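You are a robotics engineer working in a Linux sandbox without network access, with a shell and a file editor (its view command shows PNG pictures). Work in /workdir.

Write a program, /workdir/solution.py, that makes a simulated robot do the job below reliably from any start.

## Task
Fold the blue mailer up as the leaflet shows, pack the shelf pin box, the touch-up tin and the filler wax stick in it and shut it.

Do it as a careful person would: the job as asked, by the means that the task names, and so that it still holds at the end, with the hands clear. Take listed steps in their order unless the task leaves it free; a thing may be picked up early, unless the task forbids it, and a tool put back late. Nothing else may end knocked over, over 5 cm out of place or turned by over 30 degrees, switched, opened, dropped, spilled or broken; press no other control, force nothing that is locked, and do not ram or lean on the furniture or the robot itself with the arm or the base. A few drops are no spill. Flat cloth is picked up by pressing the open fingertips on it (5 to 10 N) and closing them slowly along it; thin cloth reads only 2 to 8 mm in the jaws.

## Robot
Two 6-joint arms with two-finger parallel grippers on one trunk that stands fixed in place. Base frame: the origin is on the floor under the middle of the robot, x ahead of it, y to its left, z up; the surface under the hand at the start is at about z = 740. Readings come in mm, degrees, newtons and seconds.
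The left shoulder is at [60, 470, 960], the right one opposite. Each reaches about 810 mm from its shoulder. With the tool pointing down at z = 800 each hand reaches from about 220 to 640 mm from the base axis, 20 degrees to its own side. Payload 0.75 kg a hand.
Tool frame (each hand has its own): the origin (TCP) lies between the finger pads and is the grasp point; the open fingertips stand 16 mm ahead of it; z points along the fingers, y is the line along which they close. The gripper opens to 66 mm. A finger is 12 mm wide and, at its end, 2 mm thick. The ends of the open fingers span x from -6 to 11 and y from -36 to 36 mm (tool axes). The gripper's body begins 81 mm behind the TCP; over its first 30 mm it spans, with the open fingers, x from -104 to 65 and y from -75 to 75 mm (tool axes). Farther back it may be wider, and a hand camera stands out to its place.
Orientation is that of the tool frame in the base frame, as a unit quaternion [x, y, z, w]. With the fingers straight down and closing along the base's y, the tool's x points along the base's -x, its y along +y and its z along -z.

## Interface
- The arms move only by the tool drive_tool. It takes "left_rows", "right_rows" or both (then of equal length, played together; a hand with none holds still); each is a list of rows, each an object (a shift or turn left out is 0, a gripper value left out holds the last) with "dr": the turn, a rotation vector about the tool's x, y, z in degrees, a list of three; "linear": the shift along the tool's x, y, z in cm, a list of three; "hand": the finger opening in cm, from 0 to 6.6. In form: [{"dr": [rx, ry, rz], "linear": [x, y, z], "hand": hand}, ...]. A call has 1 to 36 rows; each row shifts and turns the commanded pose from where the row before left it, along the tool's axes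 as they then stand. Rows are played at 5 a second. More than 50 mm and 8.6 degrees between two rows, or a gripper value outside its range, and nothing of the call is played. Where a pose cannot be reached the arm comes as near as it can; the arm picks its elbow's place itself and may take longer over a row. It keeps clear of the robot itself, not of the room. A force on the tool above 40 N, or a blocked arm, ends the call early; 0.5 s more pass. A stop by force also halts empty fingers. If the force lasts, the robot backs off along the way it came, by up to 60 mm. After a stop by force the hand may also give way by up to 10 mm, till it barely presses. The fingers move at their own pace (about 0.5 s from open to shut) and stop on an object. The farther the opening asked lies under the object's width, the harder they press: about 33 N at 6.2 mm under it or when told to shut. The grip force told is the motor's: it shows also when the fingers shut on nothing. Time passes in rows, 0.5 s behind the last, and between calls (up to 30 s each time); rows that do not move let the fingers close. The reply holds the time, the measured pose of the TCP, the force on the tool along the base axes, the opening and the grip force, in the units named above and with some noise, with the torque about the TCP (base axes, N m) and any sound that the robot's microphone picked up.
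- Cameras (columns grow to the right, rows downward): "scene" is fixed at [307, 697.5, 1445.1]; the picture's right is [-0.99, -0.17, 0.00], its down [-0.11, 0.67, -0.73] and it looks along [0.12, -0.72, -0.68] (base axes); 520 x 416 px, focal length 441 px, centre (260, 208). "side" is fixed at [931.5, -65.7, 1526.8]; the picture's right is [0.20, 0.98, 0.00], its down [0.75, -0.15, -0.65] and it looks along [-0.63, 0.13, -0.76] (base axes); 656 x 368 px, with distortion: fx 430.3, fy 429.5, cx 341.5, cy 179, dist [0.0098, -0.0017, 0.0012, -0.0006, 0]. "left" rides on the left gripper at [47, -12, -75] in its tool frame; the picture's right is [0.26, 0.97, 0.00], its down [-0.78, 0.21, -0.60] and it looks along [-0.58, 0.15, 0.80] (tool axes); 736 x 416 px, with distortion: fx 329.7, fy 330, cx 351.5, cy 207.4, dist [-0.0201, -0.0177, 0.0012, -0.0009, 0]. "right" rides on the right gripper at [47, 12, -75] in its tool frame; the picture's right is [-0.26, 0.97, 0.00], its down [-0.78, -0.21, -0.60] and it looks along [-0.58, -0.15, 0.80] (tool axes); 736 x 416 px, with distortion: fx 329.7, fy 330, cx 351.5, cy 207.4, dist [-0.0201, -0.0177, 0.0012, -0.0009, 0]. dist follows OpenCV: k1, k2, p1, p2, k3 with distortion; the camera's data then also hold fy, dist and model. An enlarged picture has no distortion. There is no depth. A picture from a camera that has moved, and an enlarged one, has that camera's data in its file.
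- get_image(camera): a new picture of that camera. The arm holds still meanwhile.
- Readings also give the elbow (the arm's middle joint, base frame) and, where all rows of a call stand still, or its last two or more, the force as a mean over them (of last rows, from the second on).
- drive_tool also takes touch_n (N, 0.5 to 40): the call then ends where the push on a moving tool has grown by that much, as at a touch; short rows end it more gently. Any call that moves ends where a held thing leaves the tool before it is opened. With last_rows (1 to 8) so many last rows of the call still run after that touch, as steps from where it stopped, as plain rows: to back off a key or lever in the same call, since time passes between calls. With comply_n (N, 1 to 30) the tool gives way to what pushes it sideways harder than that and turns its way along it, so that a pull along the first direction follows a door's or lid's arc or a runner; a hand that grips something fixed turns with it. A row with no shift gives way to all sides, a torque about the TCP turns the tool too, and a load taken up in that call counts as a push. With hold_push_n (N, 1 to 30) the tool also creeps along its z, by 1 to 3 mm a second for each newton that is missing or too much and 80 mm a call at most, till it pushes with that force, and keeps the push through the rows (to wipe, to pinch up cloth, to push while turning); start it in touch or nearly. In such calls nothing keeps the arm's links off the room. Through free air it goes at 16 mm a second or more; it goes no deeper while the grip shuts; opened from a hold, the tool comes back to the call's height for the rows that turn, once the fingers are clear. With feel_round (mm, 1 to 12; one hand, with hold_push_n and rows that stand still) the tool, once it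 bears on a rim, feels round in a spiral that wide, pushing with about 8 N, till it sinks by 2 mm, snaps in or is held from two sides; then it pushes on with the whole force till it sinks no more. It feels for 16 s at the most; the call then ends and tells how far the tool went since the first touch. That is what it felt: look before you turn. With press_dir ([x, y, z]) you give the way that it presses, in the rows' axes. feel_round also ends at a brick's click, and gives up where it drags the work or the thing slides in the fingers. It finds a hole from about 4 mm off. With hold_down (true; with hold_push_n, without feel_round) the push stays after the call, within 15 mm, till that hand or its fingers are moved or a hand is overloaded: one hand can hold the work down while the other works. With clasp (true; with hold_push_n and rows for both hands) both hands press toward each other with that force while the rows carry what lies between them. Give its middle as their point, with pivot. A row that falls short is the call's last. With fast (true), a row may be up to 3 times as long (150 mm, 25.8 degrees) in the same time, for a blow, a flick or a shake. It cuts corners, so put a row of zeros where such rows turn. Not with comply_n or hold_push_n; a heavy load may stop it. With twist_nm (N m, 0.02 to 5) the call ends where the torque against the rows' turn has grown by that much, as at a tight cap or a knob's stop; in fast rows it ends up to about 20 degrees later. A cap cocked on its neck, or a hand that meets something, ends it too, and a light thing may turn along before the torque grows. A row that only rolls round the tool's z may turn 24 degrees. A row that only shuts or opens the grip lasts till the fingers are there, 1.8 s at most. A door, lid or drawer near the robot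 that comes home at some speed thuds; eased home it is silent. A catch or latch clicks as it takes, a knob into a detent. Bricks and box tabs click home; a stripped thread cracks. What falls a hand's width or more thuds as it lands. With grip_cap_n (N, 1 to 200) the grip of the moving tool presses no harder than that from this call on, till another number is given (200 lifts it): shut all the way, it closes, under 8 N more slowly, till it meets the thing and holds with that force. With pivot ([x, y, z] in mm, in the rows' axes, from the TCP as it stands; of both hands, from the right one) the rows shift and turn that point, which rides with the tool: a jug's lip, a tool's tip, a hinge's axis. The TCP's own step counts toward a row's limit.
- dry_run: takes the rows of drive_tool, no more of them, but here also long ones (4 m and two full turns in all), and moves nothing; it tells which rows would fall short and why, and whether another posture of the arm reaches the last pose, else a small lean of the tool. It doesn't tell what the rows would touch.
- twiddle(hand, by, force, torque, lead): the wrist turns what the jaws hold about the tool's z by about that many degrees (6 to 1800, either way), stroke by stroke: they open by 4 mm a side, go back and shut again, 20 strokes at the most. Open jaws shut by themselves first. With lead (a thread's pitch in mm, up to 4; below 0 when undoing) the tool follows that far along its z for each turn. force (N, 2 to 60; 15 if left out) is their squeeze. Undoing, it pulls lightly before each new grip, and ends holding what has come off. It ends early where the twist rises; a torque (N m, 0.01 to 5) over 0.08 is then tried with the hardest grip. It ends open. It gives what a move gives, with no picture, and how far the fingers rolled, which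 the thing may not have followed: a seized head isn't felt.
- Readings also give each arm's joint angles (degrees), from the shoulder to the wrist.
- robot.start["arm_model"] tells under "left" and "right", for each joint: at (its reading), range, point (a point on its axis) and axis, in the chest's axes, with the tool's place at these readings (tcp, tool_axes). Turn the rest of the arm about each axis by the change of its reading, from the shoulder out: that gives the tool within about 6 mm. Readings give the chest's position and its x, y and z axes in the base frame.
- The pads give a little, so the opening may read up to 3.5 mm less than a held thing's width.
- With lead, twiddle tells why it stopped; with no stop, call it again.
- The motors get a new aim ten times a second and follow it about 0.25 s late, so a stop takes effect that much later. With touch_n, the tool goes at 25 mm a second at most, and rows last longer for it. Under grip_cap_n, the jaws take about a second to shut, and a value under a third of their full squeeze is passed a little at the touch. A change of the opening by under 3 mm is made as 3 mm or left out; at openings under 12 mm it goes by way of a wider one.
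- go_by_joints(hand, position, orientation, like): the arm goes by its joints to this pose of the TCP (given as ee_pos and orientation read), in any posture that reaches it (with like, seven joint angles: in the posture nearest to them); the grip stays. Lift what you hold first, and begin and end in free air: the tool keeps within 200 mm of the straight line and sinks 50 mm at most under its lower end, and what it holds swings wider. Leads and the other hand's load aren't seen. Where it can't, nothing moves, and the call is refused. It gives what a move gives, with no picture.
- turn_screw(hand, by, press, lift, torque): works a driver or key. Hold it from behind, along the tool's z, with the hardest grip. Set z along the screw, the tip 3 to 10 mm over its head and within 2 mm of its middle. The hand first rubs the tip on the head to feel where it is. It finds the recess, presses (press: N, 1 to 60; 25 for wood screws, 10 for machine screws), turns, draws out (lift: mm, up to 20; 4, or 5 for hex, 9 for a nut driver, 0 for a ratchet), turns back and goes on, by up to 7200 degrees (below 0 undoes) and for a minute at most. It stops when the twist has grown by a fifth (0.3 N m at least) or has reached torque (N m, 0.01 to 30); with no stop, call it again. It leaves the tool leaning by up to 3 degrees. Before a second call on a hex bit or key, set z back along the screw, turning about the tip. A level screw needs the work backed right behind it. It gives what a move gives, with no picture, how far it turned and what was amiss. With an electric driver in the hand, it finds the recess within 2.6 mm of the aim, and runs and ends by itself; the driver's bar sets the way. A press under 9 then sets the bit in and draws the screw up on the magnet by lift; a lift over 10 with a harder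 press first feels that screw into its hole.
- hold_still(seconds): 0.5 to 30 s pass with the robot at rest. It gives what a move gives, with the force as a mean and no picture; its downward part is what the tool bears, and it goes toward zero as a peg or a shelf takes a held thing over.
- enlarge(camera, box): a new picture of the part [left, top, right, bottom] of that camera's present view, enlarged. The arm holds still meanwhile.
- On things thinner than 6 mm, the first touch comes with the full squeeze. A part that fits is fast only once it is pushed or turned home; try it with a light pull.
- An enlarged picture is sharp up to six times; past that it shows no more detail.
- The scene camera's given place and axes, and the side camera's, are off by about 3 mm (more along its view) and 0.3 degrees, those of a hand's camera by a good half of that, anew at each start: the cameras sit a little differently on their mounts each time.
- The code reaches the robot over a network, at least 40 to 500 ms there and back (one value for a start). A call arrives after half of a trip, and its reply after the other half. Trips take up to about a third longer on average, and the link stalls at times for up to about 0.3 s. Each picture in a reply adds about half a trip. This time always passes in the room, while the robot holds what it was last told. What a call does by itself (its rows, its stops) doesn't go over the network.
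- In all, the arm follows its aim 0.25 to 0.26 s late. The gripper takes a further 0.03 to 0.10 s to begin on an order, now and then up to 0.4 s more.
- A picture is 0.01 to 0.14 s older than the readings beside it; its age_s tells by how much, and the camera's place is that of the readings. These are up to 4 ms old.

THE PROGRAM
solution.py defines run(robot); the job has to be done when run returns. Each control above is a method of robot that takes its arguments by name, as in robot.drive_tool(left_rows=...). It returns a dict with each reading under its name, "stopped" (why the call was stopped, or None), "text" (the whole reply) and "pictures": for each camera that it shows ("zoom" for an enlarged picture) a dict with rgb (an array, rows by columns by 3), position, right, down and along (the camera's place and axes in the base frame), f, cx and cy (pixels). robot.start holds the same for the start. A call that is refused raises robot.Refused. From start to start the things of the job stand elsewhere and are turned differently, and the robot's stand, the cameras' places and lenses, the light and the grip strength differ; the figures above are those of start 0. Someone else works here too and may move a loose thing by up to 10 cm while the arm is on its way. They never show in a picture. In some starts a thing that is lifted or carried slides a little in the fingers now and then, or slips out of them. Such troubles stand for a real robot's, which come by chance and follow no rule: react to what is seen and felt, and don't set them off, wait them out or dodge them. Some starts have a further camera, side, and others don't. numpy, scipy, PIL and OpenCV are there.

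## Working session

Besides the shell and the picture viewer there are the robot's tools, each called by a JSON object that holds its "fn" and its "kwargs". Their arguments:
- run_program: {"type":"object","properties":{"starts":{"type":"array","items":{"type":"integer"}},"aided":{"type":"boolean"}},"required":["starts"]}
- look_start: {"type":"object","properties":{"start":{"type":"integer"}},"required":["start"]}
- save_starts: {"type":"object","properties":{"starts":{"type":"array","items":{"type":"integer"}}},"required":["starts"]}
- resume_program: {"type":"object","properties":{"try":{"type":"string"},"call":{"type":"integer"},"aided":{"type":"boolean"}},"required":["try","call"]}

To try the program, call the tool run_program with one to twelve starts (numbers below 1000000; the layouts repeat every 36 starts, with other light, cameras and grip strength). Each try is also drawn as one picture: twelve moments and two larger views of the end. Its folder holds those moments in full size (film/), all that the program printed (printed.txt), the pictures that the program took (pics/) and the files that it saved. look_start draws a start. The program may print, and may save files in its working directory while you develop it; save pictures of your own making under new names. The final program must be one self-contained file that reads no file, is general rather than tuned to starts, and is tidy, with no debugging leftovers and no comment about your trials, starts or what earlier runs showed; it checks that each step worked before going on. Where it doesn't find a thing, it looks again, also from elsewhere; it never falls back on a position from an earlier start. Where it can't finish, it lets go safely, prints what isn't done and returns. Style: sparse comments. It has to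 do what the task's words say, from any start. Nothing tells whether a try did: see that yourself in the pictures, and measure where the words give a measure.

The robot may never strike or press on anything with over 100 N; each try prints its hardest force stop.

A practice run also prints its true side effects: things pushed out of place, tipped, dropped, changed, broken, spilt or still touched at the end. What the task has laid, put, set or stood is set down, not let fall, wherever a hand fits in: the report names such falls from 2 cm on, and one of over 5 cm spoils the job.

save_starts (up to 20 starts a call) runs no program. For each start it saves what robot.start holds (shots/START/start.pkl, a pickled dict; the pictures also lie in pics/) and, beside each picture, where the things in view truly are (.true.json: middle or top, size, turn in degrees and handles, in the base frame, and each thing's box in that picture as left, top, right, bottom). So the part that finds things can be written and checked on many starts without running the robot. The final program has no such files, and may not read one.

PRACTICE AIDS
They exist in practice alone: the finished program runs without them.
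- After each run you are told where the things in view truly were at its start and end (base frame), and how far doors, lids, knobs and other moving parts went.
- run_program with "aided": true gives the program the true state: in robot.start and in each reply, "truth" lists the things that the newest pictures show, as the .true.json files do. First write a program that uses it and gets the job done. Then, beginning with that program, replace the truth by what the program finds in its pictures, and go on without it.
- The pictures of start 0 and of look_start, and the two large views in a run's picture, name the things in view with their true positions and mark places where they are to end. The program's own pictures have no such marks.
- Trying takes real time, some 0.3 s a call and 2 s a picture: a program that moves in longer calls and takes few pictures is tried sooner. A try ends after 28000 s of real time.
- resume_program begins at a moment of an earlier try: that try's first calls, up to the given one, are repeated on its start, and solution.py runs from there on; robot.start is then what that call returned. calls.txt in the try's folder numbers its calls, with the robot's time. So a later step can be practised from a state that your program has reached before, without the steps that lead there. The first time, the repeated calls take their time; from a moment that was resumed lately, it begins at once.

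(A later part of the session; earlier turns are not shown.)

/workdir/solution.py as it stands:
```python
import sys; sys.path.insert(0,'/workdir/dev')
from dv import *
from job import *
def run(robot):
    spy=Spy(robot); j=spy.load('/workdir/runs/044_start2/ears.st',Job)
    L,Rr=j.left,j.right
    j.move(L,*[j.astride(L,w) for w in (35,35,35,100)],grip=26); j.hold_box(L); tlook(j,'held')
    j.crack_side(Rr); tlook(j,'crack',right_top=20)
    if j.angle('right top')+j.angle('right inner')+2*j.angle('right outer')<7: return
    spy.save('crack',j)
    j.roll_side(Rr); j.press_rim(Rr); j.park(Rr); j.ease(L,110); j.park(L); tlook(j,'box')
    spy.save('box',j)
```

```bash
cd /workdir && cat dev/job.py
```

```text
from rig import *


UP = vec(0, 0, 1)
NONE = np.zeros(3)


def cos(degrees):
    return np.cos(np.radians(degrees))


def sin(degrees):
    return np.sin(np.radians(degrees))


def lowest_tip(R, gap=OPEN):
    """The lowest point of the open fingers' inner edges, in tool axes."""
    return vec(2 - 6 * np.sign(np.round(R[2, 0], 1)), -gap / 2 * np.sign(R[2, 1]), 16)


class Job(Rig):
    def start(self):
        views = [self.mask(view, name, vec(400, 50, TABLE)) for name, view in self.fixed.items()]
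        for hand in self.hands.values():
            self.reset(hand)
        self.play({hand: self.track(hand, [tip_at(lean(-70 * hand.sign, 10), [330, 330 * hand.sign, 1020])], speed=35)
                   for hand in self.hands.values()})
        for name in self.fixed:
            self.fixed[name] = self.mask(View(self.call('get_image', camera=name)['pictures'][name]), name, vec(400, 50, TABLE))
            views.append(self.fixed[name])
        self.box, score = search_blank(views)
        self.angles = FLAT.copy()
        self.robot.log('search', self.box, round(score, 2))
        views = [self.fixed_view(name, self.at(70, 0, 0), 270) for name in self.fixed]
        fit = Fit([v for v in views if v], self.box, FLAT, 10, FLAT, (3, 0.005), (14, 10, 7, 5, 3, 2, 2))
        self.box = fit.pose
        self.robot.log('fit', self.box, round(fit.share, 2), fit.matched.sum(), self.robot.state())
        for view in views:
            if view:
                self.fixed[view.name].pose = view.pose
        for hand in self.hands.values():
            self.survey(hand)

    def at(self, u, v, w):
        return apply(self.origin(), [u, v, w])

    def origin(self):
        return frame(rot([0, 0, 1], self.box[3]), self.box[:3])

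    def put(self, R, point, tip=(2, 0, 16)):
        return self.origin() @ tip_at(R, point, tip)

    def look(self, pose_sd=4, angle_sd=FLAT, reaches=(8, 6, 4, 3, 2, 2), hands=()):
        target = self.at(30, 0, 40)
        views = [self.fixed_view(name, target, 240) for name in self.fixed]
        views = [v for v in views if v] + [self.hand_view(hand, target) for hand in hands]
        fit = Fit(views, self.box, self.angles, pose_sd, angle_sd, (0.2, 0.0002), reaches)
        self.box, self.angles, self.views = fit.pose, fit.angles, views
        return fit

    def angle(self, name):
        return self.angles[BLANK.index[name]]

    def press(self, hand, R, u, v, force=18, grip=OPEN):
        corner = (2 - 6 * np.sign(round(R[2, 0], 1)), 0, 16)
        self.move(hand, self.put(R, [u, v, 12], corner), speed=15, grip=grip)
        self.move(hand, self.put(R, [u, v, 3], corner), self.put(R, [u, v, 2.5], corner),
                  push=[NONE, -force * UP], speed=4)

    def ease(self, hand, rise=15):
        P = hand.pose(hand.aim)
        self.move(hand, P, *[shifted(P, vec(0, 0, h, 0, 0, 0)) for h in (4, 12, rise)], speed=20)

    def hold_box(self, hand):
        """Holds the floor down on the hand's own side, leaving the other side free."""
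        self.hold_floor(hand, 0, 49 * hand.sign, lean(90 * hand.sign, -8), grip=8)

    def withdraw(self, hand):
        P, outward = hand.pose(hand.aim), self.origin()[:3, 1] * hand.sign
        self.move(hand, P, *[shifted(P, np.r_[out * outward + up * UP, NONE])
                             for out, up in ((0, 4), (0, 15), (18, 66), (70, 110))])

    def scoop(self, hand, R, hinge, out, radius, goal=55, force=8.5):
        """Lifts a flat flap by pressing a fingertip against its edge."""
        hinge, out, tip = vec(*hinge, 0), vec(*out, 0), lowest_tip(R)

        def way(angle):
            return cos(angle) * out + sin(angle) * UP

        def at(angle, r, up=0):
            return self.put(R, hinge + r * way(angle) + up * UP, tip)

        def push(angle, up):
            return self.origin()[:3, :3] @ (up * UP - force * way(angle))

        self.swing(hand, at(0, radius + 10, 70), OPEN)
        self.move(hand, at(0, radius + 5, 12))
        self.move(hand, at(0, radius + 5), push=-4 * UP, speed=4)
        self.move(hand, at(0, radius), push=push(0, -3), speed=2)
        miss = (self.where(hand, tip) - hinge) @ out - radius
        self.robot.log('miss', round(miss, 1), self.where(hand, tip), hand.force)
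        hinge += np.clip(miss, -3, 3) * out
        self.move(hand, at(0.1 * goal, radius), at(0.25 * goal, radius), push=[push(3, 1), push(6, 1.5)], speed=5)
        arc = np.linspace(0.45 * goal, goal, 4)
        self.move(hand, *[at(angle, radius) for angle in arc], push=[push(angle / 2, 0) for angle in arc], speed=8)
        self.robot.log('scoop', self.where(hand, tip), hand.force, self.robot.state())
        self.call('hold_still', seconds=3)
        self.move(hand, at(goal - 6, radius + 8), at(0.55 * goal, radius + 28))

    def crack_front(self):
        """One finger holds the floor down beside the crease while the other lifts the wall by its notch."""
        hand, press = self.left, -16 * UP

        def at(turn, gap, inside, w=3):
            return self.put(rot([0, 1, 0], turn) @ lean(-90, 27), [inside - 54, 2.5, w], (8, gap / 2, 16))

        self.swing(hand, at(-2.6, OPEN, 12, 90), OPEN)
        self.move(hand, at(-2.6, OPEN, 12, 12), speed=15)
        self.move(hand, *[at(-2.6, OPEN, 12)] * 2, push=[NONE, press], speed=4)
        self.move(hand, *[at(-2.6, 61, 12)] * 5, push=press, grip=42, grip_cap_n=12)
        hand.spot, span = vec(8, 28, 16), hand.gap - 3
        self.move(hand, at(40, span, 10), push=press, speed=21)
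        hand.spot = Hand.spot
        self.move(hand, at(40, span, 10, 5), at(37, span + 4, 8, 12), at(20, OPEN, -1, 14), at(0, OPEN, 0, 30),
                  grip=[span + 3, span + 6, OPEN, OPEN], speed=15)

    def set_crease(self, hand, pose, push, goal, reached):
        """Leans on a fold till it has reached the goal, and holds it there so that the crease sets."""
        aim, held = goal, 0
        for _ in range(12):
            self.call('hold_still', seconds=4)
            angle = reached()
            self.robot.log('crease', round(angle), aim, hand.force, self.robot.state())
            held += angle > goal - 4
            if held == 3:
                break
            if abs(angle - goal) > 2:
                aim += np.clip(goal - angle, -4, 2.5)
                self.move(hand, pose(aim), push=push, speed=5)

    def push_front(self, goal):
        hand, rest, R, axes = self.left, self.angle('front'), lean(-90, 30), self.origin()[:3, :3]

        def gap(angle):
            return np.interp(angle, [60, 120], [OPEN, 32])

        def at(angle, clear=0):
            r, drop = np.interp(angle, [80, 105], [61.3, 47]), np.interp(angle, [80, 105], [13, 0])
            point = [-54 - r * cos(angle) - 1.5 * sin(angle) - clear, 30, max(2, r * sin(angle) + 1.5 - 1.5 * cos(angle) - drop)]
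            return self.put(R, point, (8, -gap(angle) / 2, 16))

        def push(angle):
            return axes @ vec(np.interp(angle, [30, 70, 150], [8, 4, 3]), 0, np.interp(angle, [30, 90, 150], [2, 0, -5]))

        def reached():
            u, _, w = self.where(hand, (8, -hand.gap / 2, 16))
            return np.degrees(np.arctan2(w - 1.5, -54 - u)) + 2

        self.move(hand, shifted(at(rest, 7), vec(0, 0, 25, 0, 0, 0)), at(rest, 7), grip=gap(rest), speed=12)
        arc = np.r_[np.arange(rest, goal - 5, 10), goal]
        self.move(hand, *map(at, arc), push=[push(a) for a in arc], grip=gap(arc), speed=8, grip_cap_n=200)
        self.set_crease(hand, at, push(goal), goal, reached)
        arc = [130, 110, 90, 75]
        self.move(hand, *map(at, arc), shifted(at(75), vec(0, 0, 50, 0, 0, 0)), grip=gap(arc + [75]), speed=15)

    def crack_wing(self):
        holder, R = lean(80, 35), lean(-90, 25, -90)
        self.swing(self.right, self.put(holder, [172, -35, 90]), OPEN)
        self.press(self.right, holder, 172, -35, 22)
        self.swing(self.left, self.put(R, [174, 145, 90], lowest_tip(R)), OPEN)
        self.scoop(self.left, R, (174, 82), (0, 1), 52.3)
        self.ease(self.right, 90)

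    def hold_floor(self, hand, u, v, R, force=20, grip=OPEN):
        self.swing(hand, self.put(R, [u, v, 100]), grip)
        self.press(hand, R, u, v, force, grip)

    def lift_lid(self):
        hand, tip = self.left, (2, 33, 16)

        def under(back):
            lid = back + min(0.5 * back, 12)
            point = [54 + 61 * cos(back) + 60 * cos(lid), 80, 61 * sin(back) + 60 * sin(lid)]
            return self.put(lean(-90, 57, min(0, 1.1 * back - 90)), point, tip)

        self.move(hand, self.put(lean(-90, 55, -90), [174, 146, 12], tip), grip=OPEN)
        self.move(hand, *[self.put(lean(-90, 55, -90), [174, v, w], tip) for v, w in ((140, 2), (120, 2), (96, 3))], speed=8)
        self.robot.log('under', self.where(hand, tip), self.robot.state())
        self.move(hand, *[under(back) for back in (10, 25, 40, 55, 70, 84)], speed=10)
        self.robot.log('lifted', self.where(hand, tip), self.robot.state())
        away = shifted(under(33), np.r_[self.origin()[:3, 1] * 75, 0, 0, 0])
        self.call('hold_still', seconds=6)
        self.move(hand, under(70), under(50), under(33), away)

    def lid_grip(self, back, lid, depth=0):
        """The left hand on the lid from the side; lid is its angle to the table."""
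        along, face = vec(cos(lid), 0, sin(lid)), vec(-sin(lid), 0, cos(lid))
        z = vec(0, -cos(25), 0) - sin(25) * along
        point = vec(54 + 60.8 * cos(back), 62, 1.5 + 60.8 * sin(back)) + 42 * along + depth * z
        return self.put(np.c_[np.cross(-face, z), -face, z], point)

    def fold_back(self, goal):
        """Holds the lid and drives the back wall over with it, leaving the lid bent back out of the way."""
        hand, rest, at, axes = self.left, self.angle('back'), self.lid_grip, self.origin()[:3, :3]
        lid = rest + self.angle('lid')

        def reached():
            w = self.where(hand, (2, 0, 16))[2] - 1.5 - 42 * sin(80)
            return 180 - np.degrees(np.arcsin(np.clip(w / 60.8, 0, 1)))

        self.move(hand, at(rest, lid, -95), grip=OPEN)
        self.move(hand, at(rest, lid), speed=12)
        self.move(hand, *[at(rest, lid)] * 4, grip=0, grip_cap_n=200)
        self.robot.log('in', hand.gap, self.robot.state())
        stages = [(max(rest, back), lid) for back, lid in ((70, 40), (90, 30), (105, 22), (120, 20))]
        self.move(hand, *[at(*s) for s in stages], push=[axes @ vec(-sin(b), 0, cos(b)) * b / 25 for b, _ in stages], speed=8)
        self.call('hold_still', seconds=10)
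        self.robot.log('lid', hand.gap, hand.force, self.robot.state())
        self.move(hand, at(130, 50), push=axes @ vec(-2, 0, -6), speed=8)
        self.ease(self.right, 30)
        self.move(self.right, shifted(self.right.pose(self.right.aim), vec(-20, -90, 110, 0, 0, 0)))
        self.robot.log('free', hand.gap, hand.force, self.robot.state())
        self.move(hand, at(140, 70), at(goal, 80), push=-7 * UP, speed=6)
        self.set_crease(hand, lambda back: at(back, 80), -7 * UP, goal, reached)
        self.move(hand, at(135, 75), at(120, 65), at(105, 50), speed=10)
        self.move(hand, at(95, 40), at(95, 40, -95), grip=OPEN, speed=12)

    def ear_pose(self, hand, end, angle, clear=0):
        """The shut fingertips against an ear; end is -1 at the front wall and 1 at the back wall."""
        s, wall = hand.sign, self.angle('back' if end > 0 else 'front')
        r, off = np.interp(angle, [-30, 100], [38, 33]), 4 + clear
        out, side = 22 / np.tan(np.radians(wall)) - r * sin(angle) + off * cos(angle), r * cos(angle) + off * sin(angle)
        azimuth = np.interp(angle, [-30, 90, 160], [112, 85, 68] if end > 0 else [80, 92, 108])
        roll = np.interp(angle, [-30, 90], [-35, 0]) * (end < 0)
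        return self.put(lean(-s * azimuth, 54, s * roll), [end * (54 + out), s * (90 + side), 22])

    def fold_ear(self, hand, end, goal):
        rest = self.angle('%s %s ear' % (hand.name, 'back' if end > 0 else 'front'))
        axes, s = self.origin()[:3, :3], hand.sign

        def at(angle, clear=0, aside=0, up=0):
            return shifted(self.ear_pose(hand, end, angle, clear), np.r_[axes @ vec(0, s * aside, up), NONE])

        def push(angle):
            return axes @ vec(-end * cos(angle), -s * sin(angle), 0) * np.interp(angle - rest, [0, 120], [0, 3])

        self.swing(hand, at(rest, 20, 50, 60), 0)
        self.move(hand, at(rest, 20, 40, 3), at(rest, 20), speed=12)
        arc = np.r_[np.arange(rest, goal - 7, 15), goal]
        self.move(hand, *map(at, arc), push=[push(a) for a in arc], speed=10)
        self.robot.log('ear', self.where(hand, (2, 0, 16)), hand.force, self.robot.state())
        self.call('hold_still', seconds=12)
        self.robot.log('held', self.where(hand, (2, 0, 16)), hand.force, self.robot.state())
        self.move(hand, at(130), at(100), at(75), at(75, 0, 45, 60), speed=15)

    def right_wall(self, hand, end):
        """Draws a wall upright by its ear, which slips in the light grip once it stands on the floor."""
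        s = hand.sign

        def at(u, w):
            return self.put(rot([0, 1, 0], -10) @ lean(-90 * s, 5, -90 * s), [end * u, 89 * s, w])

        self.swing(hand, at(31, 100), 32)
        self.move(hand, at(31, 45), speed=12)
        self.move(hand, *[at(31, 45)] * 5, grip=0, grip_cap_n=4)
        self.robot.log('on ear', self.where(hand, (2, 0, 16)), hand.gap, hand.force, self.robot.state())
        self.move(hand, at(23, 41), at(17, 34), push=self.origin()[:3, :3] @ vec(-2 * end, 0, -2), speed=4)
        self.robot.log('drawn', self.where(hand, (2, 0, 16)), hand.gap, hand.force, self.robot.state())
        self.move(hand, *[at(17, 34)] * 2, grip=26, grip_cap_n=200)
        self.move(hand, at(15, 100))

    def roll_pose(self, hand, outer, top, inner, along, tilt, outside=0):
        """One fingertip on a side's inner wall, the other at the given distance from the box's middle."""
        s, turn = hand.sign, outer + top + inner

        def way(angle):
            return vec(cos(angle), sin(angle))

        end = vec(93.3, 1.5) + 61 * way(outer) + 6.8 * way(outer + top) + 59.6 * way(turn) + 1.5 * way(turn - 90)
        tip = end - (59.6 - along) * way(max(turn, 113 - tilt)) + 2 * way(-tilt) * np.interp(turn, [120, 180], [1, 0])
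        gap = max(outside - tip[0], 0) / cos(tilt)
        R = rot([0, 1, 0], -10) @ lean(-90 * s, tilt, -90 * s)
        return self.put(R, [2, s * tip[0], max(tip[1], 4.5 + turn / 60)], (2, -s * gap / 2, 16)), gap

    def roll_side(self, hand):
        def follow(*stages, speed):
            poses, gaps = zip(*[self.roll_pose(hand, *stage) for stage in stages])
            self.move(hand, *poses, grip=gaps, speed=speed)
            self.robot.log('roll', stages[-1], hand.gap, hand.force, self.robot.state())

        entry, aside = self.roll_pose(hand, 0, 10, 0, 42, 42)[0], np.r_[self.origin()[:3, 1] * hand.sign, 0, 0, 0]
        self.move(hand, *[shifted(entry, 30 * aside + vec(0, 0, 30, 0, 0, 0))] * 3, grip=0)
        self.move(hand, shifted(entry, 18 * aside), entry, speed=8)
        follow(*[(outer, 16, 4, 42, 44) for outer in (4, 16, 32, 48, 64, 80)], speed=10)
        follow((66, 16, 4, 30, 46), (64, 16, 4, 13, 46), (78, 16, 4, 13, 44), (90, 16, 4, 13, 42), speed=8)
        follow((91, 32, 8, 13, 40), (91, 54, 8, 13, 38), speed=4)
        follow((90, 56, 8, 28, 32, 106), (90, 59, 10, 42, 26, 106), speed=5)
        follow((90, 70, 12, 42, 24, 104), (90, 81, 14, 42, 20, 101), (90, 90, 20, 42, 16, 98), speed=10)
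        for stage in ((90, 92, 28, 42, 12, 97), (90, 92, 43, 45, 9, 97), (90, 92, 58, 50, 6, 97), (90, 90, 72, 54, 4, 96)):
            follow(stage, speed=6)
            if hand.force[2] > 22:
                raise Stuck('blocked')
        self.seat_tabs(hand)

    def astride(self, hand, w, v=90, tilt=2):
        return self.put(rot([0, 1, 0], -8) @ lean(-90 * hand.sign, tilt, -90 * hand.sign), [0, v * hand.sign, w])

    def seat_tabs(self, hand):
        """Squeezes the inner wall home at its foot, then drags it down till its tabs click into their slots."""
        self.heard = ''
        for w in (9, 6, 5, 5):
            self.move(hand, *[self.astride(hand, w, v) for v in (86, 89, 90, 90, 90)], grip=0)
            self.robot.log('squeeze', hand.gap, hand.force, self.heard, self.robot.state())
            if hand.gap < 10:
                break
            self.move(hand, *[self.astride(hand, w, 84)] * 2, grip=27)
        else:
            raise Stuck('not home')
        self.move(hand, *[self.astride(hand, w)] * 6, grip=0, grip_cap_n=4)
        self.robot.log('light', hand.gap, hand.force, self.heard, self.robot.state())
        for squeeze in (14, 17, 19, 20):
            if self.heard.count('click') >= 2:
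                break
            self.move(hand, self.astride(hand, 30), speed=10)
            self.move(hand, *[self.astride(hand, 30)] * 4, grip=0, grip_cap_n=squeeze)
            self.move(hand, *[self.astride(hand, w) for w in (30, 22, 16, 16, 16)], push=-1.5 * squeeze * UP, speed=3)
            self.robot.log('drag', hand.gap, self.where(hand, (2, 0, 16)), hand.force, self.heard, self.robot.state())
            self.move(hand, *[self.astride(hand, 14)] * 6, grip=0, grip_cap_n=4)
            self.robot.log('light', hand.gap, hand.force, self.heard, self.robot.state())
        self.move(hand, *[self.astride(hand, w) for w in (14, 14, 100)], grip=26, grip_cap_n=200)

    def press_rim(self, hand):
        R = lean(-90 * hand.sign, 0)
        self.swing(hand, self.put(R, [0, 86 * hand.sign, 95]), 50)
        self.move(hand, *[self.put(R, [0, 86 * hand.sign, w]) for w in (72, 65, 64, 64, 64)],
                  push=[NONE, NONE] + [-22 * UP] * 3, speed=6)
        self.robot.log('rim', self.where(hand, (2, 0, 16)), hand.force, self.heard, self.robot.state())
        self.ease(hand, 40)

    def crack_side(self, hand):
        s = hand.sign
        self.scoop(hand, lean(-90 * s, 8, -90 * s), (0, 128 * s), (0, s), 92.7, 34, 6.5)

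    def where(self, hand, tip):
        return apply(inv(self.origin()) @ hand.pose(), tip)

    def park(self, hand):
        self.swing(hand, tip_at(lean(-70 * hand.sign, 10), [330, 330 * hand.sign, 1020]), OPEN)

    def survey(self, hand):
        s, sightings = hand.sign, []
        for azimuth, tilt, roll, u, v, height in [(70, 5, 0, 40, 30, 210), (40, 25, 0, 70, 20, 130),
                                                  (90, 30, 80, 0, 80, 150), (50, 10, 130, 20, 90, 200),
                                                  (100, 40, -80, 90, 70, 130), (30, 35, -130, 50, 90, 170),
                                                  (80, 15, -60, 110, 40, 190), (60, 45, 60, 20, 60, 110)]:
            R = lean(-s * azimuth, tilt, s * roll)
            sight = R @ [-0.5, 0.15 * s, 0.85]
            eye = self.at(u, s * v, 0) + sight * (height + 70) / sight[2]
            P = tip_at(R, eye, (47, -12 * s, -75))
            P[0, 3] = np.clip(P[0, 3], 260, 520)
            for _ in range(6):
                if hand.reaches(P):
                    break
                P[1, 3] += 25 * s
            else:
                continue
            self.swing(hand, P)
            self.robot.log(hand.name, 'miss', hand.pose()[:3, 3] - P[:3, 3], 'dq', np.round((hand.q - hand.aim) * 100).astype(int))
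            hand.learn_play()
            view = self.hand_view(hand, self.at(0, 0, 0))
            C = view.pose
            information = locate_camera(view, self.box, (8, 0.05))
            self.robot.log('   view', information is not None, view.pose[:3, 3] - C[:3, 3], np.degrees(rotvec(view.pose[:3, :3] @ C[:3, :3].T)))
            if information is not None:
                sightings.append((view, information))
                trust = calibrate(hand, sightings)
        self.robot.log(hand.name, np.round(trust, 2), hand.errors * np.r_[np.ones(9), [57] * 3, 1, 1, 1, [57] * 3], np.round(hand.play * 100))
        self.park(hand)
```

```bash
cd /workdir && cat dev/rig.py dev/dv.py dev/fake.py dev/r.sh
```

```text
import re
from core import *

TABLE = 740.
OPEN = 66.
BENCH = cuboid(-250, 172, -620, 620, 770, 833)


class Stuck(Exception):
    pass


def lean(azimuth, tilt, roll=0):
    """The tool tilted from straight down towards an azimuth; at roll 0 the jaws close level."""
    return rot([0, 0, 1], azimuth) @ rot([0, 1, 0], -tilt) @ np.diag([-1., 1, -1]) @ rot([0, 0, 1], roll)


def tip_at(R, point, tip=(2, 0, 16)):
    return frame(R, np.asarray(point, float) - R @ np.asarray(tip, float))


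def blend(A, B, t):
    return frame(A[:3, :3] @ spin(t * rotvec(A[:3, :3].T @ B[:3, :3])), (1 - t) * A[:3, 3] + t * B[:3, 3])


def strides(A, B, mm, degrees):
    D = inv(A) @ B
    return max(1, int(np.ceil(max(norm(D[:3, 3]) / mm, np.degrees(norm(rotvec(D[:3, :3]))) / degrees))))


class Hand:
    """One arm: its calibration, and the command that makes its soft joints go where they should."""

    STIFFNESS = vec(2.7, 4, 3.9, 1, 2.5, 0.5)
    spot = vec(0, 0, 16)
    PRIOR = np.r_[np.full(6, 2.5), 7, 5, 4, np.full(3, 0.003), np.full(3, 2), np.full(3, 0.003)]

    def __init__(self, name, start):
        self.name, self.sign = name, SIGN[name]
        self.arm = Arm(start['arm_model'][name], np.array(start['chest position'], float))
        self.errors = np.zeros(18)
        self.play = np.array([vec(0.17, 1.15, 0.53, 0.3, 0.3, 0.3), vec(0, 0.17, 0.09, 0.3, 0.3, 0)])
        self.samples = []
        self.read(start)
        self.forget()

    def read(self, reply):
        self.reading = frame(Rotation.from_quat(reply[self.name + '_orientation']).as_matrix(),
                             reply[self.name + '_ee_pos'])
        self.q = self.arm.solve(self.reading, np.array(reply[self.name + '_joint angles'])[self.arm.used])[0]
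        self.gap = reply[self.name + '_finger_gap']
        self.force = np.array(reply[self.name + '_wrist_force'], float)

    def forget(self):
        self.aim, self.drift, self.push = self.q.copy(), np.zeros(6), np.zeros(3)
        self.command, self.grip = self.reading.copy(), self.gap + 0.01

    def base(self, errors):
        foot = frame(np.eye(3), self.arm.point[0])
        return shifted(foot, errors[6:12]) @ inv(foot)

    def pose(self, q=None, errors=None):
        errors = self.errors if errors is None else errors
        return self.base(errors) @ self.arm.chain((self.q if q is None else q) + errors[:6])[0]

    def camera(self, q, given, errors=None):
        errors = self.errors if errors is None else errors
        return self.pose(q, errors) @ shifted(inv(self.arm.chain(q)[0]) @ given, errors[12:])

    def joints(self, P, near=None):
        q, miss = self.arm.solve(inv(self.base(self.errors)) @ P, None if near is None else near + self.errors[:6])
        q = q - self.errors[:6]
        if miss > 0.5 or q[4] < 6 or np.any(q < self.arm.range[:, 0] + 2) or np.any(q > self.arm.range[:, 1] - 2):
            return None
        return q

    def reaches(self, *poses):
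        q = None
        for P in poses:
            q = self.joints(P, q)
            if q is None:
                return False
        return True

    def parts(self, q=None, gap=None):
        q = self.q if q is None else q
        M, axes, p = self.arm.chain(q + self.errors[:6])
        parts = [apply(M, X) for X in gripper_parts(self.gap if gap is None else gap)]
        for a, b, across in ((p[5], p[4], axes[4]), (p[4], p[2], axes[2]), (p[2], p[1], axes[1]),
                             (p[1], p[1] - [0, 0, 120], axes[1])):
            along = unit(b - a)
            link = frame(np.c_[across, np.cross(along, across), along], a)
            parts.append(apply(link, cuboid(-38, 38, -38, 38, 0, norm(b - a) + 25)))
        return [apply(self.base(self.errors), X) for X in parts]

    def lead(self, q, push):
        """Takes q as the new aim and gives the command, which leads it by friction, sag and push."""
        self.drift = np.clip(self.drift + (q - self.aim) / 0.12, -1, 1)
        self.aim, self.push = q, push
        M, axes, points = self.arm.chain(q)
        torque = np.cross(axes, apply(M, self.spot) - points) @ push / 1000
        drag, load = self.resistance(q)
        return self.arm.chain(q + self.play[0] * drag + self.play[1] * load + torque / self.STIFFNESS)[0]

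    def resistance(self, q):
        load = -self.arm.weight_torque(q)
        return self.drift * np.r_[1, 0.25 + 0.1 * abs(load[1]), 1, 1, 1, 1], load

    def learn_play(self):
        lag = self.arm.solve(self.command, self.q)[0] - self.q
        self.samples.append((abs(self.drift) == 1, *self.resistance(self.q), lag))
        moved, drag, load, lag = map(np.array, zip(*self.samples))
        for j in range(6):
            A, b = np.c_[drag[:, j], load[:, j]][moved[:, j]], lag[moved[:, j], j]
            self.play[:, j] += np.linalg.solve(A.T @ A + np.diag([2, 10]), A.T @ (b - A @ self.play[:, j]))


class Rig:
    """Both arms and the cameras."""

    def __init__(self, robot):
        self.robot = robot
        self.hands = {name: Hand(name, robot.start) for name in HANDS}
        self.left, self.right = self.hands.values()
        self.fixed = {name: View(p) for name, p in robot.start['pictures'].items() if name not in HANDS}
        self.heard = ''

    def other(self, hand):
        return self.right if hand is self.left else self.left

    def call(self, name, **arguments):
        reply = getattr(self.robot, name)(**arguments)
        if 'left_ee_pos' in reply:
            for hand in self.hands.values():
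                hand.read(reply)
        self.heard += ''.join(line for line in reply['text'].lower().splitlines() if 'click' in line)
        return reply

    def play(self, tracks, carrying=False, **options):
        """tracks: for each hand a list of (joint angles, push, grip), all of one length."""
        rows, step = {hand: [] for hand in tracks}, []
        for number, steps in enumerate(zip(*tracks.values())):
            ends = {hand: (hand.command, hand.lead(q, push)) for hand, (q, push, _) in zip(tracks, steps)}
            n = max(strides(*pair, 48, 8.2) for pair in ends.values())
            step += [number] * n
            for (hand, (A, B)), (_, _, grip) in zip(ends.items(), steps):
                for k in range(n):
                    D = inv(blend(A, B, k / n)) @ blend(A, B, (k + 1) / n)
                    row = {'linear': (D[:3, 3] / 10).tolist(), 'dr': np.degrees(rotvec(D[:3, :3])).tolist()}
                    if grip != hand.grip:
                        row['hand'] = float(np.clip(grip, 0, OPEN)) / 10
                    rows[hand].append(row)
                    hand.grip = grip
                hand.command = B
        for k in range(0, len(step), 36):
            reply = self.call('drive_tool', **{h.name + '_rows': r[k:k + 36] for h, r in rows.items()}, **options)
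            why = reply['stopped'] or next((key for key in reply if 'out of reach' in key), None)
            if why:
                for hand in tracks:
                    hand.forget()
                row = re.search(r'row (\d+).*left the tool', why)
                if carrying or not row:
                    raise Stuck(why)
                rest = step[min(k + int(row[1]), len(step) - 1)]
                return self.play({hand: steps[rest:] for hand, steps in tracks.items()}, **options)
        return reply

    def track(self, hand, poses, grip=None, push=None, speed=20):
        """Straight lines through the poses; grip and push may be given for each of them."""
        n = len(poses)
        grips = np.broadcast_to(hand.grip if grip is None else grip, n)
        pushes = np.broadcast_to(np.zeros(3) if push is None else push, (n, 3))
        q, A, g0, f0, steps = hand.aim, hand.pose(hand.aim), hand.grip, hand.push, []
        for B, g1, f1 in zip(poses, grips, pushes):
            m = max(strides(A, B, speed, min(7, speed / 3)), int(norm(f1 - f0) / 6))
            for t in np.arange(1, m + 1) / m:
                q = hand.joints(blend(A, B, t), q)
                if q is None:
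                    raise Stuck('the %s hand does not reach' % hand.name)
                steps.append((q, f0 + t * (f1 - f0), g0 + t * (g1 - g0) if np.ndim(grip) else g1))
            A, g0, f0 = B, g1, f1
        return steps

    def move(self, hand, *poses, grip=None, push=None, speed=20, **options):
        return self.play({hand: self.track(hand, poses, grip, push, speed)}, **options)

    def swing(self, hand, P, grip=None):
        """Through free air, joint by joint."""
        q = hand.joints(P)
        if q is None:
            raise Stuck('the %s hand does not reach' % hand.name)
        n = int(max(strides(hand.pose(hand.aim), P, 35, 7), abs(q - hand.aim).max() / 7)) + 1
        t = np.r_[np.arange(1, n) / n, 1 - 0.3 / n, 1]
        grip = hand.grip if grip is None else grip
        return self.play({hand: [(hand.aim + s * (q - hand.aim), np.zeros(3), grip) for s in t]})

    def set_grip(self, hand, grip, **options):
        return self.play({hand: [(hand.aim, hand.push, grip)]}, **options)

    def reset(self, hand):
        """Makes the commanded pose known again; the hand has to be in free air."""
        self.call('go_by_joints', hand=hand.name, position=hand.command[:3, 3].tolist(),
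                  orientation=Rotation.from_matrix(hand.command[:3, :3]).as_quat().tolist())

    def mask(self, view, name, target):
        far = view.depth(target) + 60
        parts = [X for hand in self.hands.values() for k, X in enumerate(hand.parts())
                 if view.depth(X).min() < far and (hand.name != name or k < 2)]
        if name in self.fixed and view.pose[0, 3] < 172:
            parts.append(BENCH)
        view.hide(parts, 3)
        view.name = name
        return view

    def hand_view(self, hand, target):
        view = View(self.call('get_image', camera=hand.name)['pictures'][hand.name])
        view.q, view.given = hand.q.copy(), view.pose
        view.pose = hand.camera(view.q, view.given)
        return self.mask(view, hand.name, target)

    def fixed_view(self, name, target, radius):
        whole = self.fixed[name]
        p, r = whole.project(target), radius * whole.f[0] / whole.depth(target)
        low, high = np.clip(p - r, 0, whole.size), np.clip(p + r, 0, whole.size)
        if np.any(high - low < 12):
            return None
        view = View(self.call('enlarge', camera=name, box=[int(v) for v in (*low, *high)])['pictures']['zoom'])
        view.pose = whole.pose.copy()
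        return self.mask(view, name, target)


# ---------------------------------------------------------------- finding and following the blank

def top_view(view, image, centre, half, step, z):
    g = np.arange(-half, half + step / 2, step)
    X = np.stack(np.broadcast_arrays(centre[0] + g[:, None], centre[1] + g, z), -1)
    p = view.project(X)
    return view.sample(image, p), view.shows(p) & (view.depth(X) > 30)


def search_blank(views):
    """The flat blank's place and turn, roughly, and how well it matches (1 at best)."""
    step, half, reach, centre = 5, 650, 300, (400, 50)
    vote = weight = 0
    for view in views:
        hue, seen = top_view(view, view.hue, centre, half, step, TABLE + 3)
        vote, weight = vote + seen * np.clip((hue - 0.12) / 0.05, -1, 1), weight + seen
    vote = (vote / np.maximum(weight, 1)).astype(np.float32)
    best = (-np.inf, None)
    for yaw in range(-180, 180, 3):
        shape = np.zeros((2 * reach // step + 1,) * 2, np.uint8)
        for outline in BLANK.outline:
            p = (outline @ rot([0, 0, 1], yaw)[:2, :2].T + reach) / step
            cv2.fillPoly(shape, [np.round(p[:, ::-1] * 16).astype(np.int32)], 1, shift=4)
        template = 2. * shape - cv2.dilate(shape, np.ones((9, 9), np.uint8))
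        score = cv2.matchTemplate(vote, template.astype(np.float32), cv2.TM_CCORR) / abs(template).sum()
        i, j = np.unravel_index(score.argmax(), score.shape)
        if score[i, j] > best[0]:
            best = score[i, j], vec(centre[0] + i * step + reach - half, centre[1] + j * step + reach - half, TABLE, yaw)
    return best[1], best[0]


class Fit:
    """Fits the box's pose, its hinge angles and the cameras' poses to the blue edges in some views."""

    def __init__(self, views, pose, angles, pose_sd, angle_sd, camera_sd, reaches):
        n = len(angles)
        sd = np.r_[pose_sd, pose_sd, 0, pose_sd / 3, angle_sd, np.tile(np.repeat(camera_sd, 3), len(views))]
        prior = np.diag(1 / np.maximum(sd, 1e-5) ** 2)
        cameras, x = [view.pose for view in views], np.zeros(len(sd))
        for reach in reaches:
            F = BLANK.frames(pose + x[:4], angles + x[4:4 + n])
            axes = np.einsum('nij,nj->ni', F[:, :3, :3], BLANK.axis)
            pivots = np.einsum('nij,nj->ni', F[:, :3, :3], BLANK.pivot) + F[:, :3, 3]
            axes[0], pivots[0] = (0, 0, 1), F[0, :3, 3]
            J, d, found, panels, scale = [], [], [], [], []
            for k, view in enumerate(views):
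                X, p, normal, panel = edge_points(view, F)
                px = float(np.clip(reach * view.f[0] / norm(F[0, :3, 3] - view.pose[:3, 3]), 2.5, 45))
                offset, ok = find_edges(view, p, normal, px)
                g = edge_gradient(view, X, p, normal)
                turns = np.einsum('nji,ni->nj', np.cross(axes, X[:, None] - pivots), g) * np.radians(1)
                turns *= BLANK.moved_by[panel]
                rows = np.zeros((len(X), len(sd)))
                rows[:, :3], rows[:, 3], rows[:, 5:4 + n] = g, turns[:, 0], turns[:, 1:]
                rows[:, 4 + n + 6 * k:10 + n + 6 * k] = -np.c_[g, np.cross(X - view.pose[:3, 3], g)]
                for store, part in zip((J, d, found, panels, scale), (rows, offset, ok, panel, np.full(len(X), px))):
                    store.append(part)
            J, d, found, panels, scale = map(np.concatenate, (J, d, found, panels, scale))
            dx = np.zeros(len(sd))
            for share in (1, 0.6, 0.35, 0.35):
                w = found / (1 + ((d - J @ dx) / (share * scale)) ** 2) ** 2 / np.maximum(1, scale / 3) ** 2
                self.information = J.T @ (J * w[:, None])
                dx = np.linalg.solve(self.information + prior, J.T @ (w * d) - prior @ x)
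            x += dx
            for view, camera, twist in zip(views, cameras, x[4 + n:].reshape(-1, 6)):
                view.pose = shifted(camera, twist)
        self.pose, self.angles = pose + x[:4], angles + x[4:4 + n]
        self.sd = np.sqrt(np.diag(inv(self.information + prior)))
        self.matched = np.bincount(panels[found & (abs(d - J @ dx) < 0.5 * scale)], minlength=n)
        self.expected = np.bincount(panels, minlength=n)
        self.share = self.matched.sum() / max(self.expected.sum(), 1)


FLAT = np.zeros(len(BLANK.names))


def locate_camera(view, pose, camera_sd):
    fit = Fit([view], pose, FLAT, 0, FLAT, camera_sd, (25, 20, 14, 10, 7, 5, 3, 2, 2, 2))
    return fit.information[-6:, -6:] if fit.matched.sum() > 70 and fit.share > 0.55 else None


def calibrate(hand, sightings):
    """Joint offsets and the places of the arm's foot and camera, from views of the flat blank."""
    def misses(errors):
        rows = []
        for view, _ in sightings:
            C = hand.camera(view.q, view.given, errors)
            rows.append(np.r_[C[:3, 3] - view.pose[:3, 3], rotvec(C[:3, :3] @ view.pose[:3, :3].T)])
        return np.array(rows)

    floor = np.diag(np.repeat([0.25, 0.001], 3) ** 2)
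    weights = np.array([inv(inv(H + np.diag(np.repeat([1e-4, 1], 3))) + floor) for _, H in sightings])
    trust = np.ones(len(sightings))
    for _ in range(5):
        r = misses(hand.errors)
        J = np.stack([(misses(hand.errors + 0.01 * e) - r) / 0.01 for e in np.diag(hand.PRIOR)], -1)
        A = np.einsum('n,nia,nij->naj', trust, J, weights)
        step = np.linalg.solve(np.einsum('naj,njb->ab', A, J) + np.eye(18),
                               -np.einsum('naj,nj->a', A, r) - hand.errors / hand.PRIOR)
        hand.errors = hand.errors + step * hand.PRIOR
        r = r + J @ step
        trust = 1 / (1 + np.einsum('ni,nij,nj->n', r, weights, r) / 40)
    return trust
import pickle, os, time
from PIL import Image
from rig import *
import fitcam
np.set_printoptions(precision=1,suppress=True,linewidth=200)
KEY=lambda n:{'front wall':'front','back wall':'back','tuck flap':'tuck'}.get(n,n.replace(' wall top',' top').replace(' wall','').replace('lid wing','wing'))
SH=[''.join(w[0] for w in n.split()) if ' ' in n else n for n in BLANK.names]
class Spy:
    def __init__(s,robot):
        s.r=robot; s.start=robot.start; s.Refused=robot.Refused; s.n=0; s.truth={}; s.fresh=set(); s.k=0; s.out=open('log.txt','a'); s.note(robot.start); s.t=0
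    def note(s,r):
        if r.get('truth'):
            s.fresh=set()
            for t in r['truth']: k=KEY(t['name'].replace('blue mailer ','')); s.truth[k]=t; s.fresh.add(k)
    def log(s,*a): print(s.n,*a,file=s.out,flush=True)
    def __getattr__(s,f):
        def call(**kw):
            s.n+=1
            try: r=getattr(s.r,f)(**kw)
            except Exception as e: s.log('REFUSED',f,str(e)[:300]); raise
            s.note(r); s.t=r.get('t',s.t)
            ex={k:v for k,v in r.items() if not any(x in k for x in ('ee_pos','orientation','force','torque','finger_gap','joint','elbow','chest','pictures','truth','text','stopped','taken','times;')) and k!='t'}
            if ex or r['stopped']: s.log('NOTE',f,r['stopped'],ex)
            return r
        return call
    def state(s):
        m=s.truth.get('blue mailer')
        if not m: return ''
        return f"T {m['centre']} {m['yaw']+90} tilt{m['tilt']} "+' '.join(f"{h}={s.truth[n]['now']:.0f}{'' if n in s.fresh else '?'}" for h,n in zip(SH,BLANK.names) if n in s.truth and abs(s.truth[n]['now'])>0.7)
    def save(s,name,obj):
        obj.views=None; r=obj.robot; obj.robot=None; pickle.dump((obj.__dict__,s.n,s.truth),open(name+'.st','wb')); obj.robot=r; s.log('STATE',name)
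    def load(s,path,cls):
        d,s.n,s.truth=pickle.load(open(path,'rb')); o=cls.__new__(cls); o.__dict__.update(d); o.robot=s; return o
    def img(s,rgb,name):
        s.k+=1; Image.fromarray(np.asarray(rgb).astype(np.uint8)).save(f'p{s.k:03d}_{s.n}_{name}.png')
def angs(a): return ' '.join(f'{h}={x:.0f}' for h,x in zip(SH,a) if abs(x)>0.7)
def true_box(j):
    m=j.robot.truth['blue mailer']; return vec(m['centre'][0],m['centre'][1],740,m['yaw']+90)
def snap(j,name='z',cams=('side',),r=230,c=(30,0,50)):
    for cam in cams:
        v=j.fixed_view(cam,j.at(*c),r)
        if v: j.robot.img(v.rgb,name)
def where(j,h,tip):
    return apply(inv(j.origin()),apply(h.pose(),tip))
FAKE=[]
def true_angles(j):
    return np.array([j.robot.truth[n]['now'] if n in j.robot.truth else 0. for n in BLANK.names])
def dump(j,views,name):
    s=j.robot; s.k+=1
    pickle.dump(dict(box=j.box,angles=j.angles,truth=dict(s.truth),fresh=set(s.fresh),views=[dict(name=v.name,pose=v.pose,f=v.f,centre=v.centre,dist=v.dist,rgb=v.rgb.astype(np.uint8),hidden=v.hidden) for v in views]),open(f'v{s.k:03d}_{name}.pkl','wb'))
    for v in views: s.img(v.rgb,name+'_'+v.name)
def tlook(j,name='l',hands=(),r=200,**fake):
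    """look with the truth as the first guess"""
    if FAKE:
        for k,v in fake.items(): j.angles[BLANK.index[k.replace('_',' ')]]=v
        return
    target=j.at(20,0,40)
    views=[j.hand_view(h,target) for h in hands]+[v for v in (j.fixed_view(n,target,r) for n in j.fixed) if v]
    j.box=true_box(j)+[0.8,2.3,0,0]; j.angles=true_angles(j)
    fit=Fit(views,j.box,j.angles,2,np.full(17,1.),(0.2,0.0002),(4,3,2,2)); j.box=fit.pose; dump(j,views,name)
    j.robot.log('LOOK',name,j.box,round(fit.share,2),j.robot.state())

import job
job.Job.snap=lambda j,name: None if FAKE else snap(j,name,cams=list(j.fixed),r=170,c=(10,30,40))
"""kinematic dry run of solution.py: python3 dev/fake.py"""
import sys,os,runpy,traceback; sys.path.insert(0,'/workdir/dev'); os.makedirs('/tmp/fk',exist_ok=True); os.chdir('/tmp/fk')
import rig,job,dv
from rig import *
class R:
    start={}; Refused=Exception
ext={}
PN=['f+','f-','rail','body','block','cam','wrist','fore','upper','foot']
worst={}
def sep(A,B):
    n=np.vstack([A[1],-B[1],unit(B[0].mean(0)-A[0].mean(0))])
    return ((B[0]@n.T).min(0)-(A[0]@n.T).max(0)).max()
def hull(X): return X,ConvexHull(X).equations[:,:3]
BH=hull(BENCH)
def check(j,h):
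    A=[hull(X) for X in h.parts()[:8]]; B=[hull(X) for X in j.other(h).parts()[:8]]
    st=[f for f in traceback.extract_stack() if f.filename.endswith(('job.py','solution.py'))]
    key=' '.join(f'{f.name}:{f.lineno}' for f in st[-2:])
    def note(d,what,lim):
        if d<lim and d<worst.get((key,what[-5:]=='bench'),(1e9,))[0]: worst[key,what[-5:]=='bench']=(round(d),h.name,what)
    for a,X in zip(PN,A):
        note(sep(X,BH),a+'/bench',15)
        if a[0]!='f' or a=='fore': note(X[0][:,2].min()-740,a+'/table',12)
        for b,Y in zip(PN,B):
            if norm(X[0].mean(0)-Y[0].mean(0))<350: note(sep(X,Y),a+'/'+b,20)
def play(self,tracks,**o):
    for h,steps in tracks.items():
        for q,p,g in steps:
            e=ext.setdefault(h.name,[q.copy(),q.copy(),0]); e[0]=np.minimum(e[0],q); e[1]=np.maximum(e[1],q); e[2]=max(e[2],abs(q-h.aim).max())
            h.command=h.lead(q,p); h.q=q; h.grip=h.gap=g
            check(self,h)
    return {'stopped':None,'text':''}
rig.Rig.play=play; rig.Rig.fixed_view=lambda *a:None; rig.Rig.call=lambda *a,**k:{'stopped':None,'text':''}
class F: share=1; sd=np.zeros(30); matched=expected=np.ones(17)*20
job.Job.look=lambda *a,**k:F
dv.Spy.log=lambda *a:None; dv.Spy.save=lambda *a:None; dv.shot=lambda *a,**k:None; dv.FAKE.append(1)
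oj=rig.Hand.joints
def joints(s,P,near=None):
    q=oj(s,P,near)
    if q is None: s.bad=(s.arm.solve(inv(s.base(s.errors))@P,near),P[:3,3])
    return q
rig.Hand.joints=joints
try: runpy.run_path('/workdir/solution.py')['run'](R())
except Exception as e:
    tb=traceback.extract_tb(e.__traceback__); print('FAIL',repr(e))
    for f in tb[1:]:
        if 'rig.py' not in f.filename: print('  ',os.path.basename(f.filename),f.lineno,f.line[:130])
    t=e.__traceback__
    while t.tb_next: t=t.tb_next
    h=t.tb_frame.f_locals.get('hand')
    if h is not None and hasattr(h,'bad'): print(h.bad)
for k,e in ext.items(): print(k,e[0].round(),e[1].round(),'step',round(e[2],1))
for k,v in worst.items(): print('CLOSE',k[0],v)
#!/bin/bash
d=$(ls -d /workdir/runs/$1* | tail -1); cat $d/log.txt; tail -5 $d/printed.txt
```

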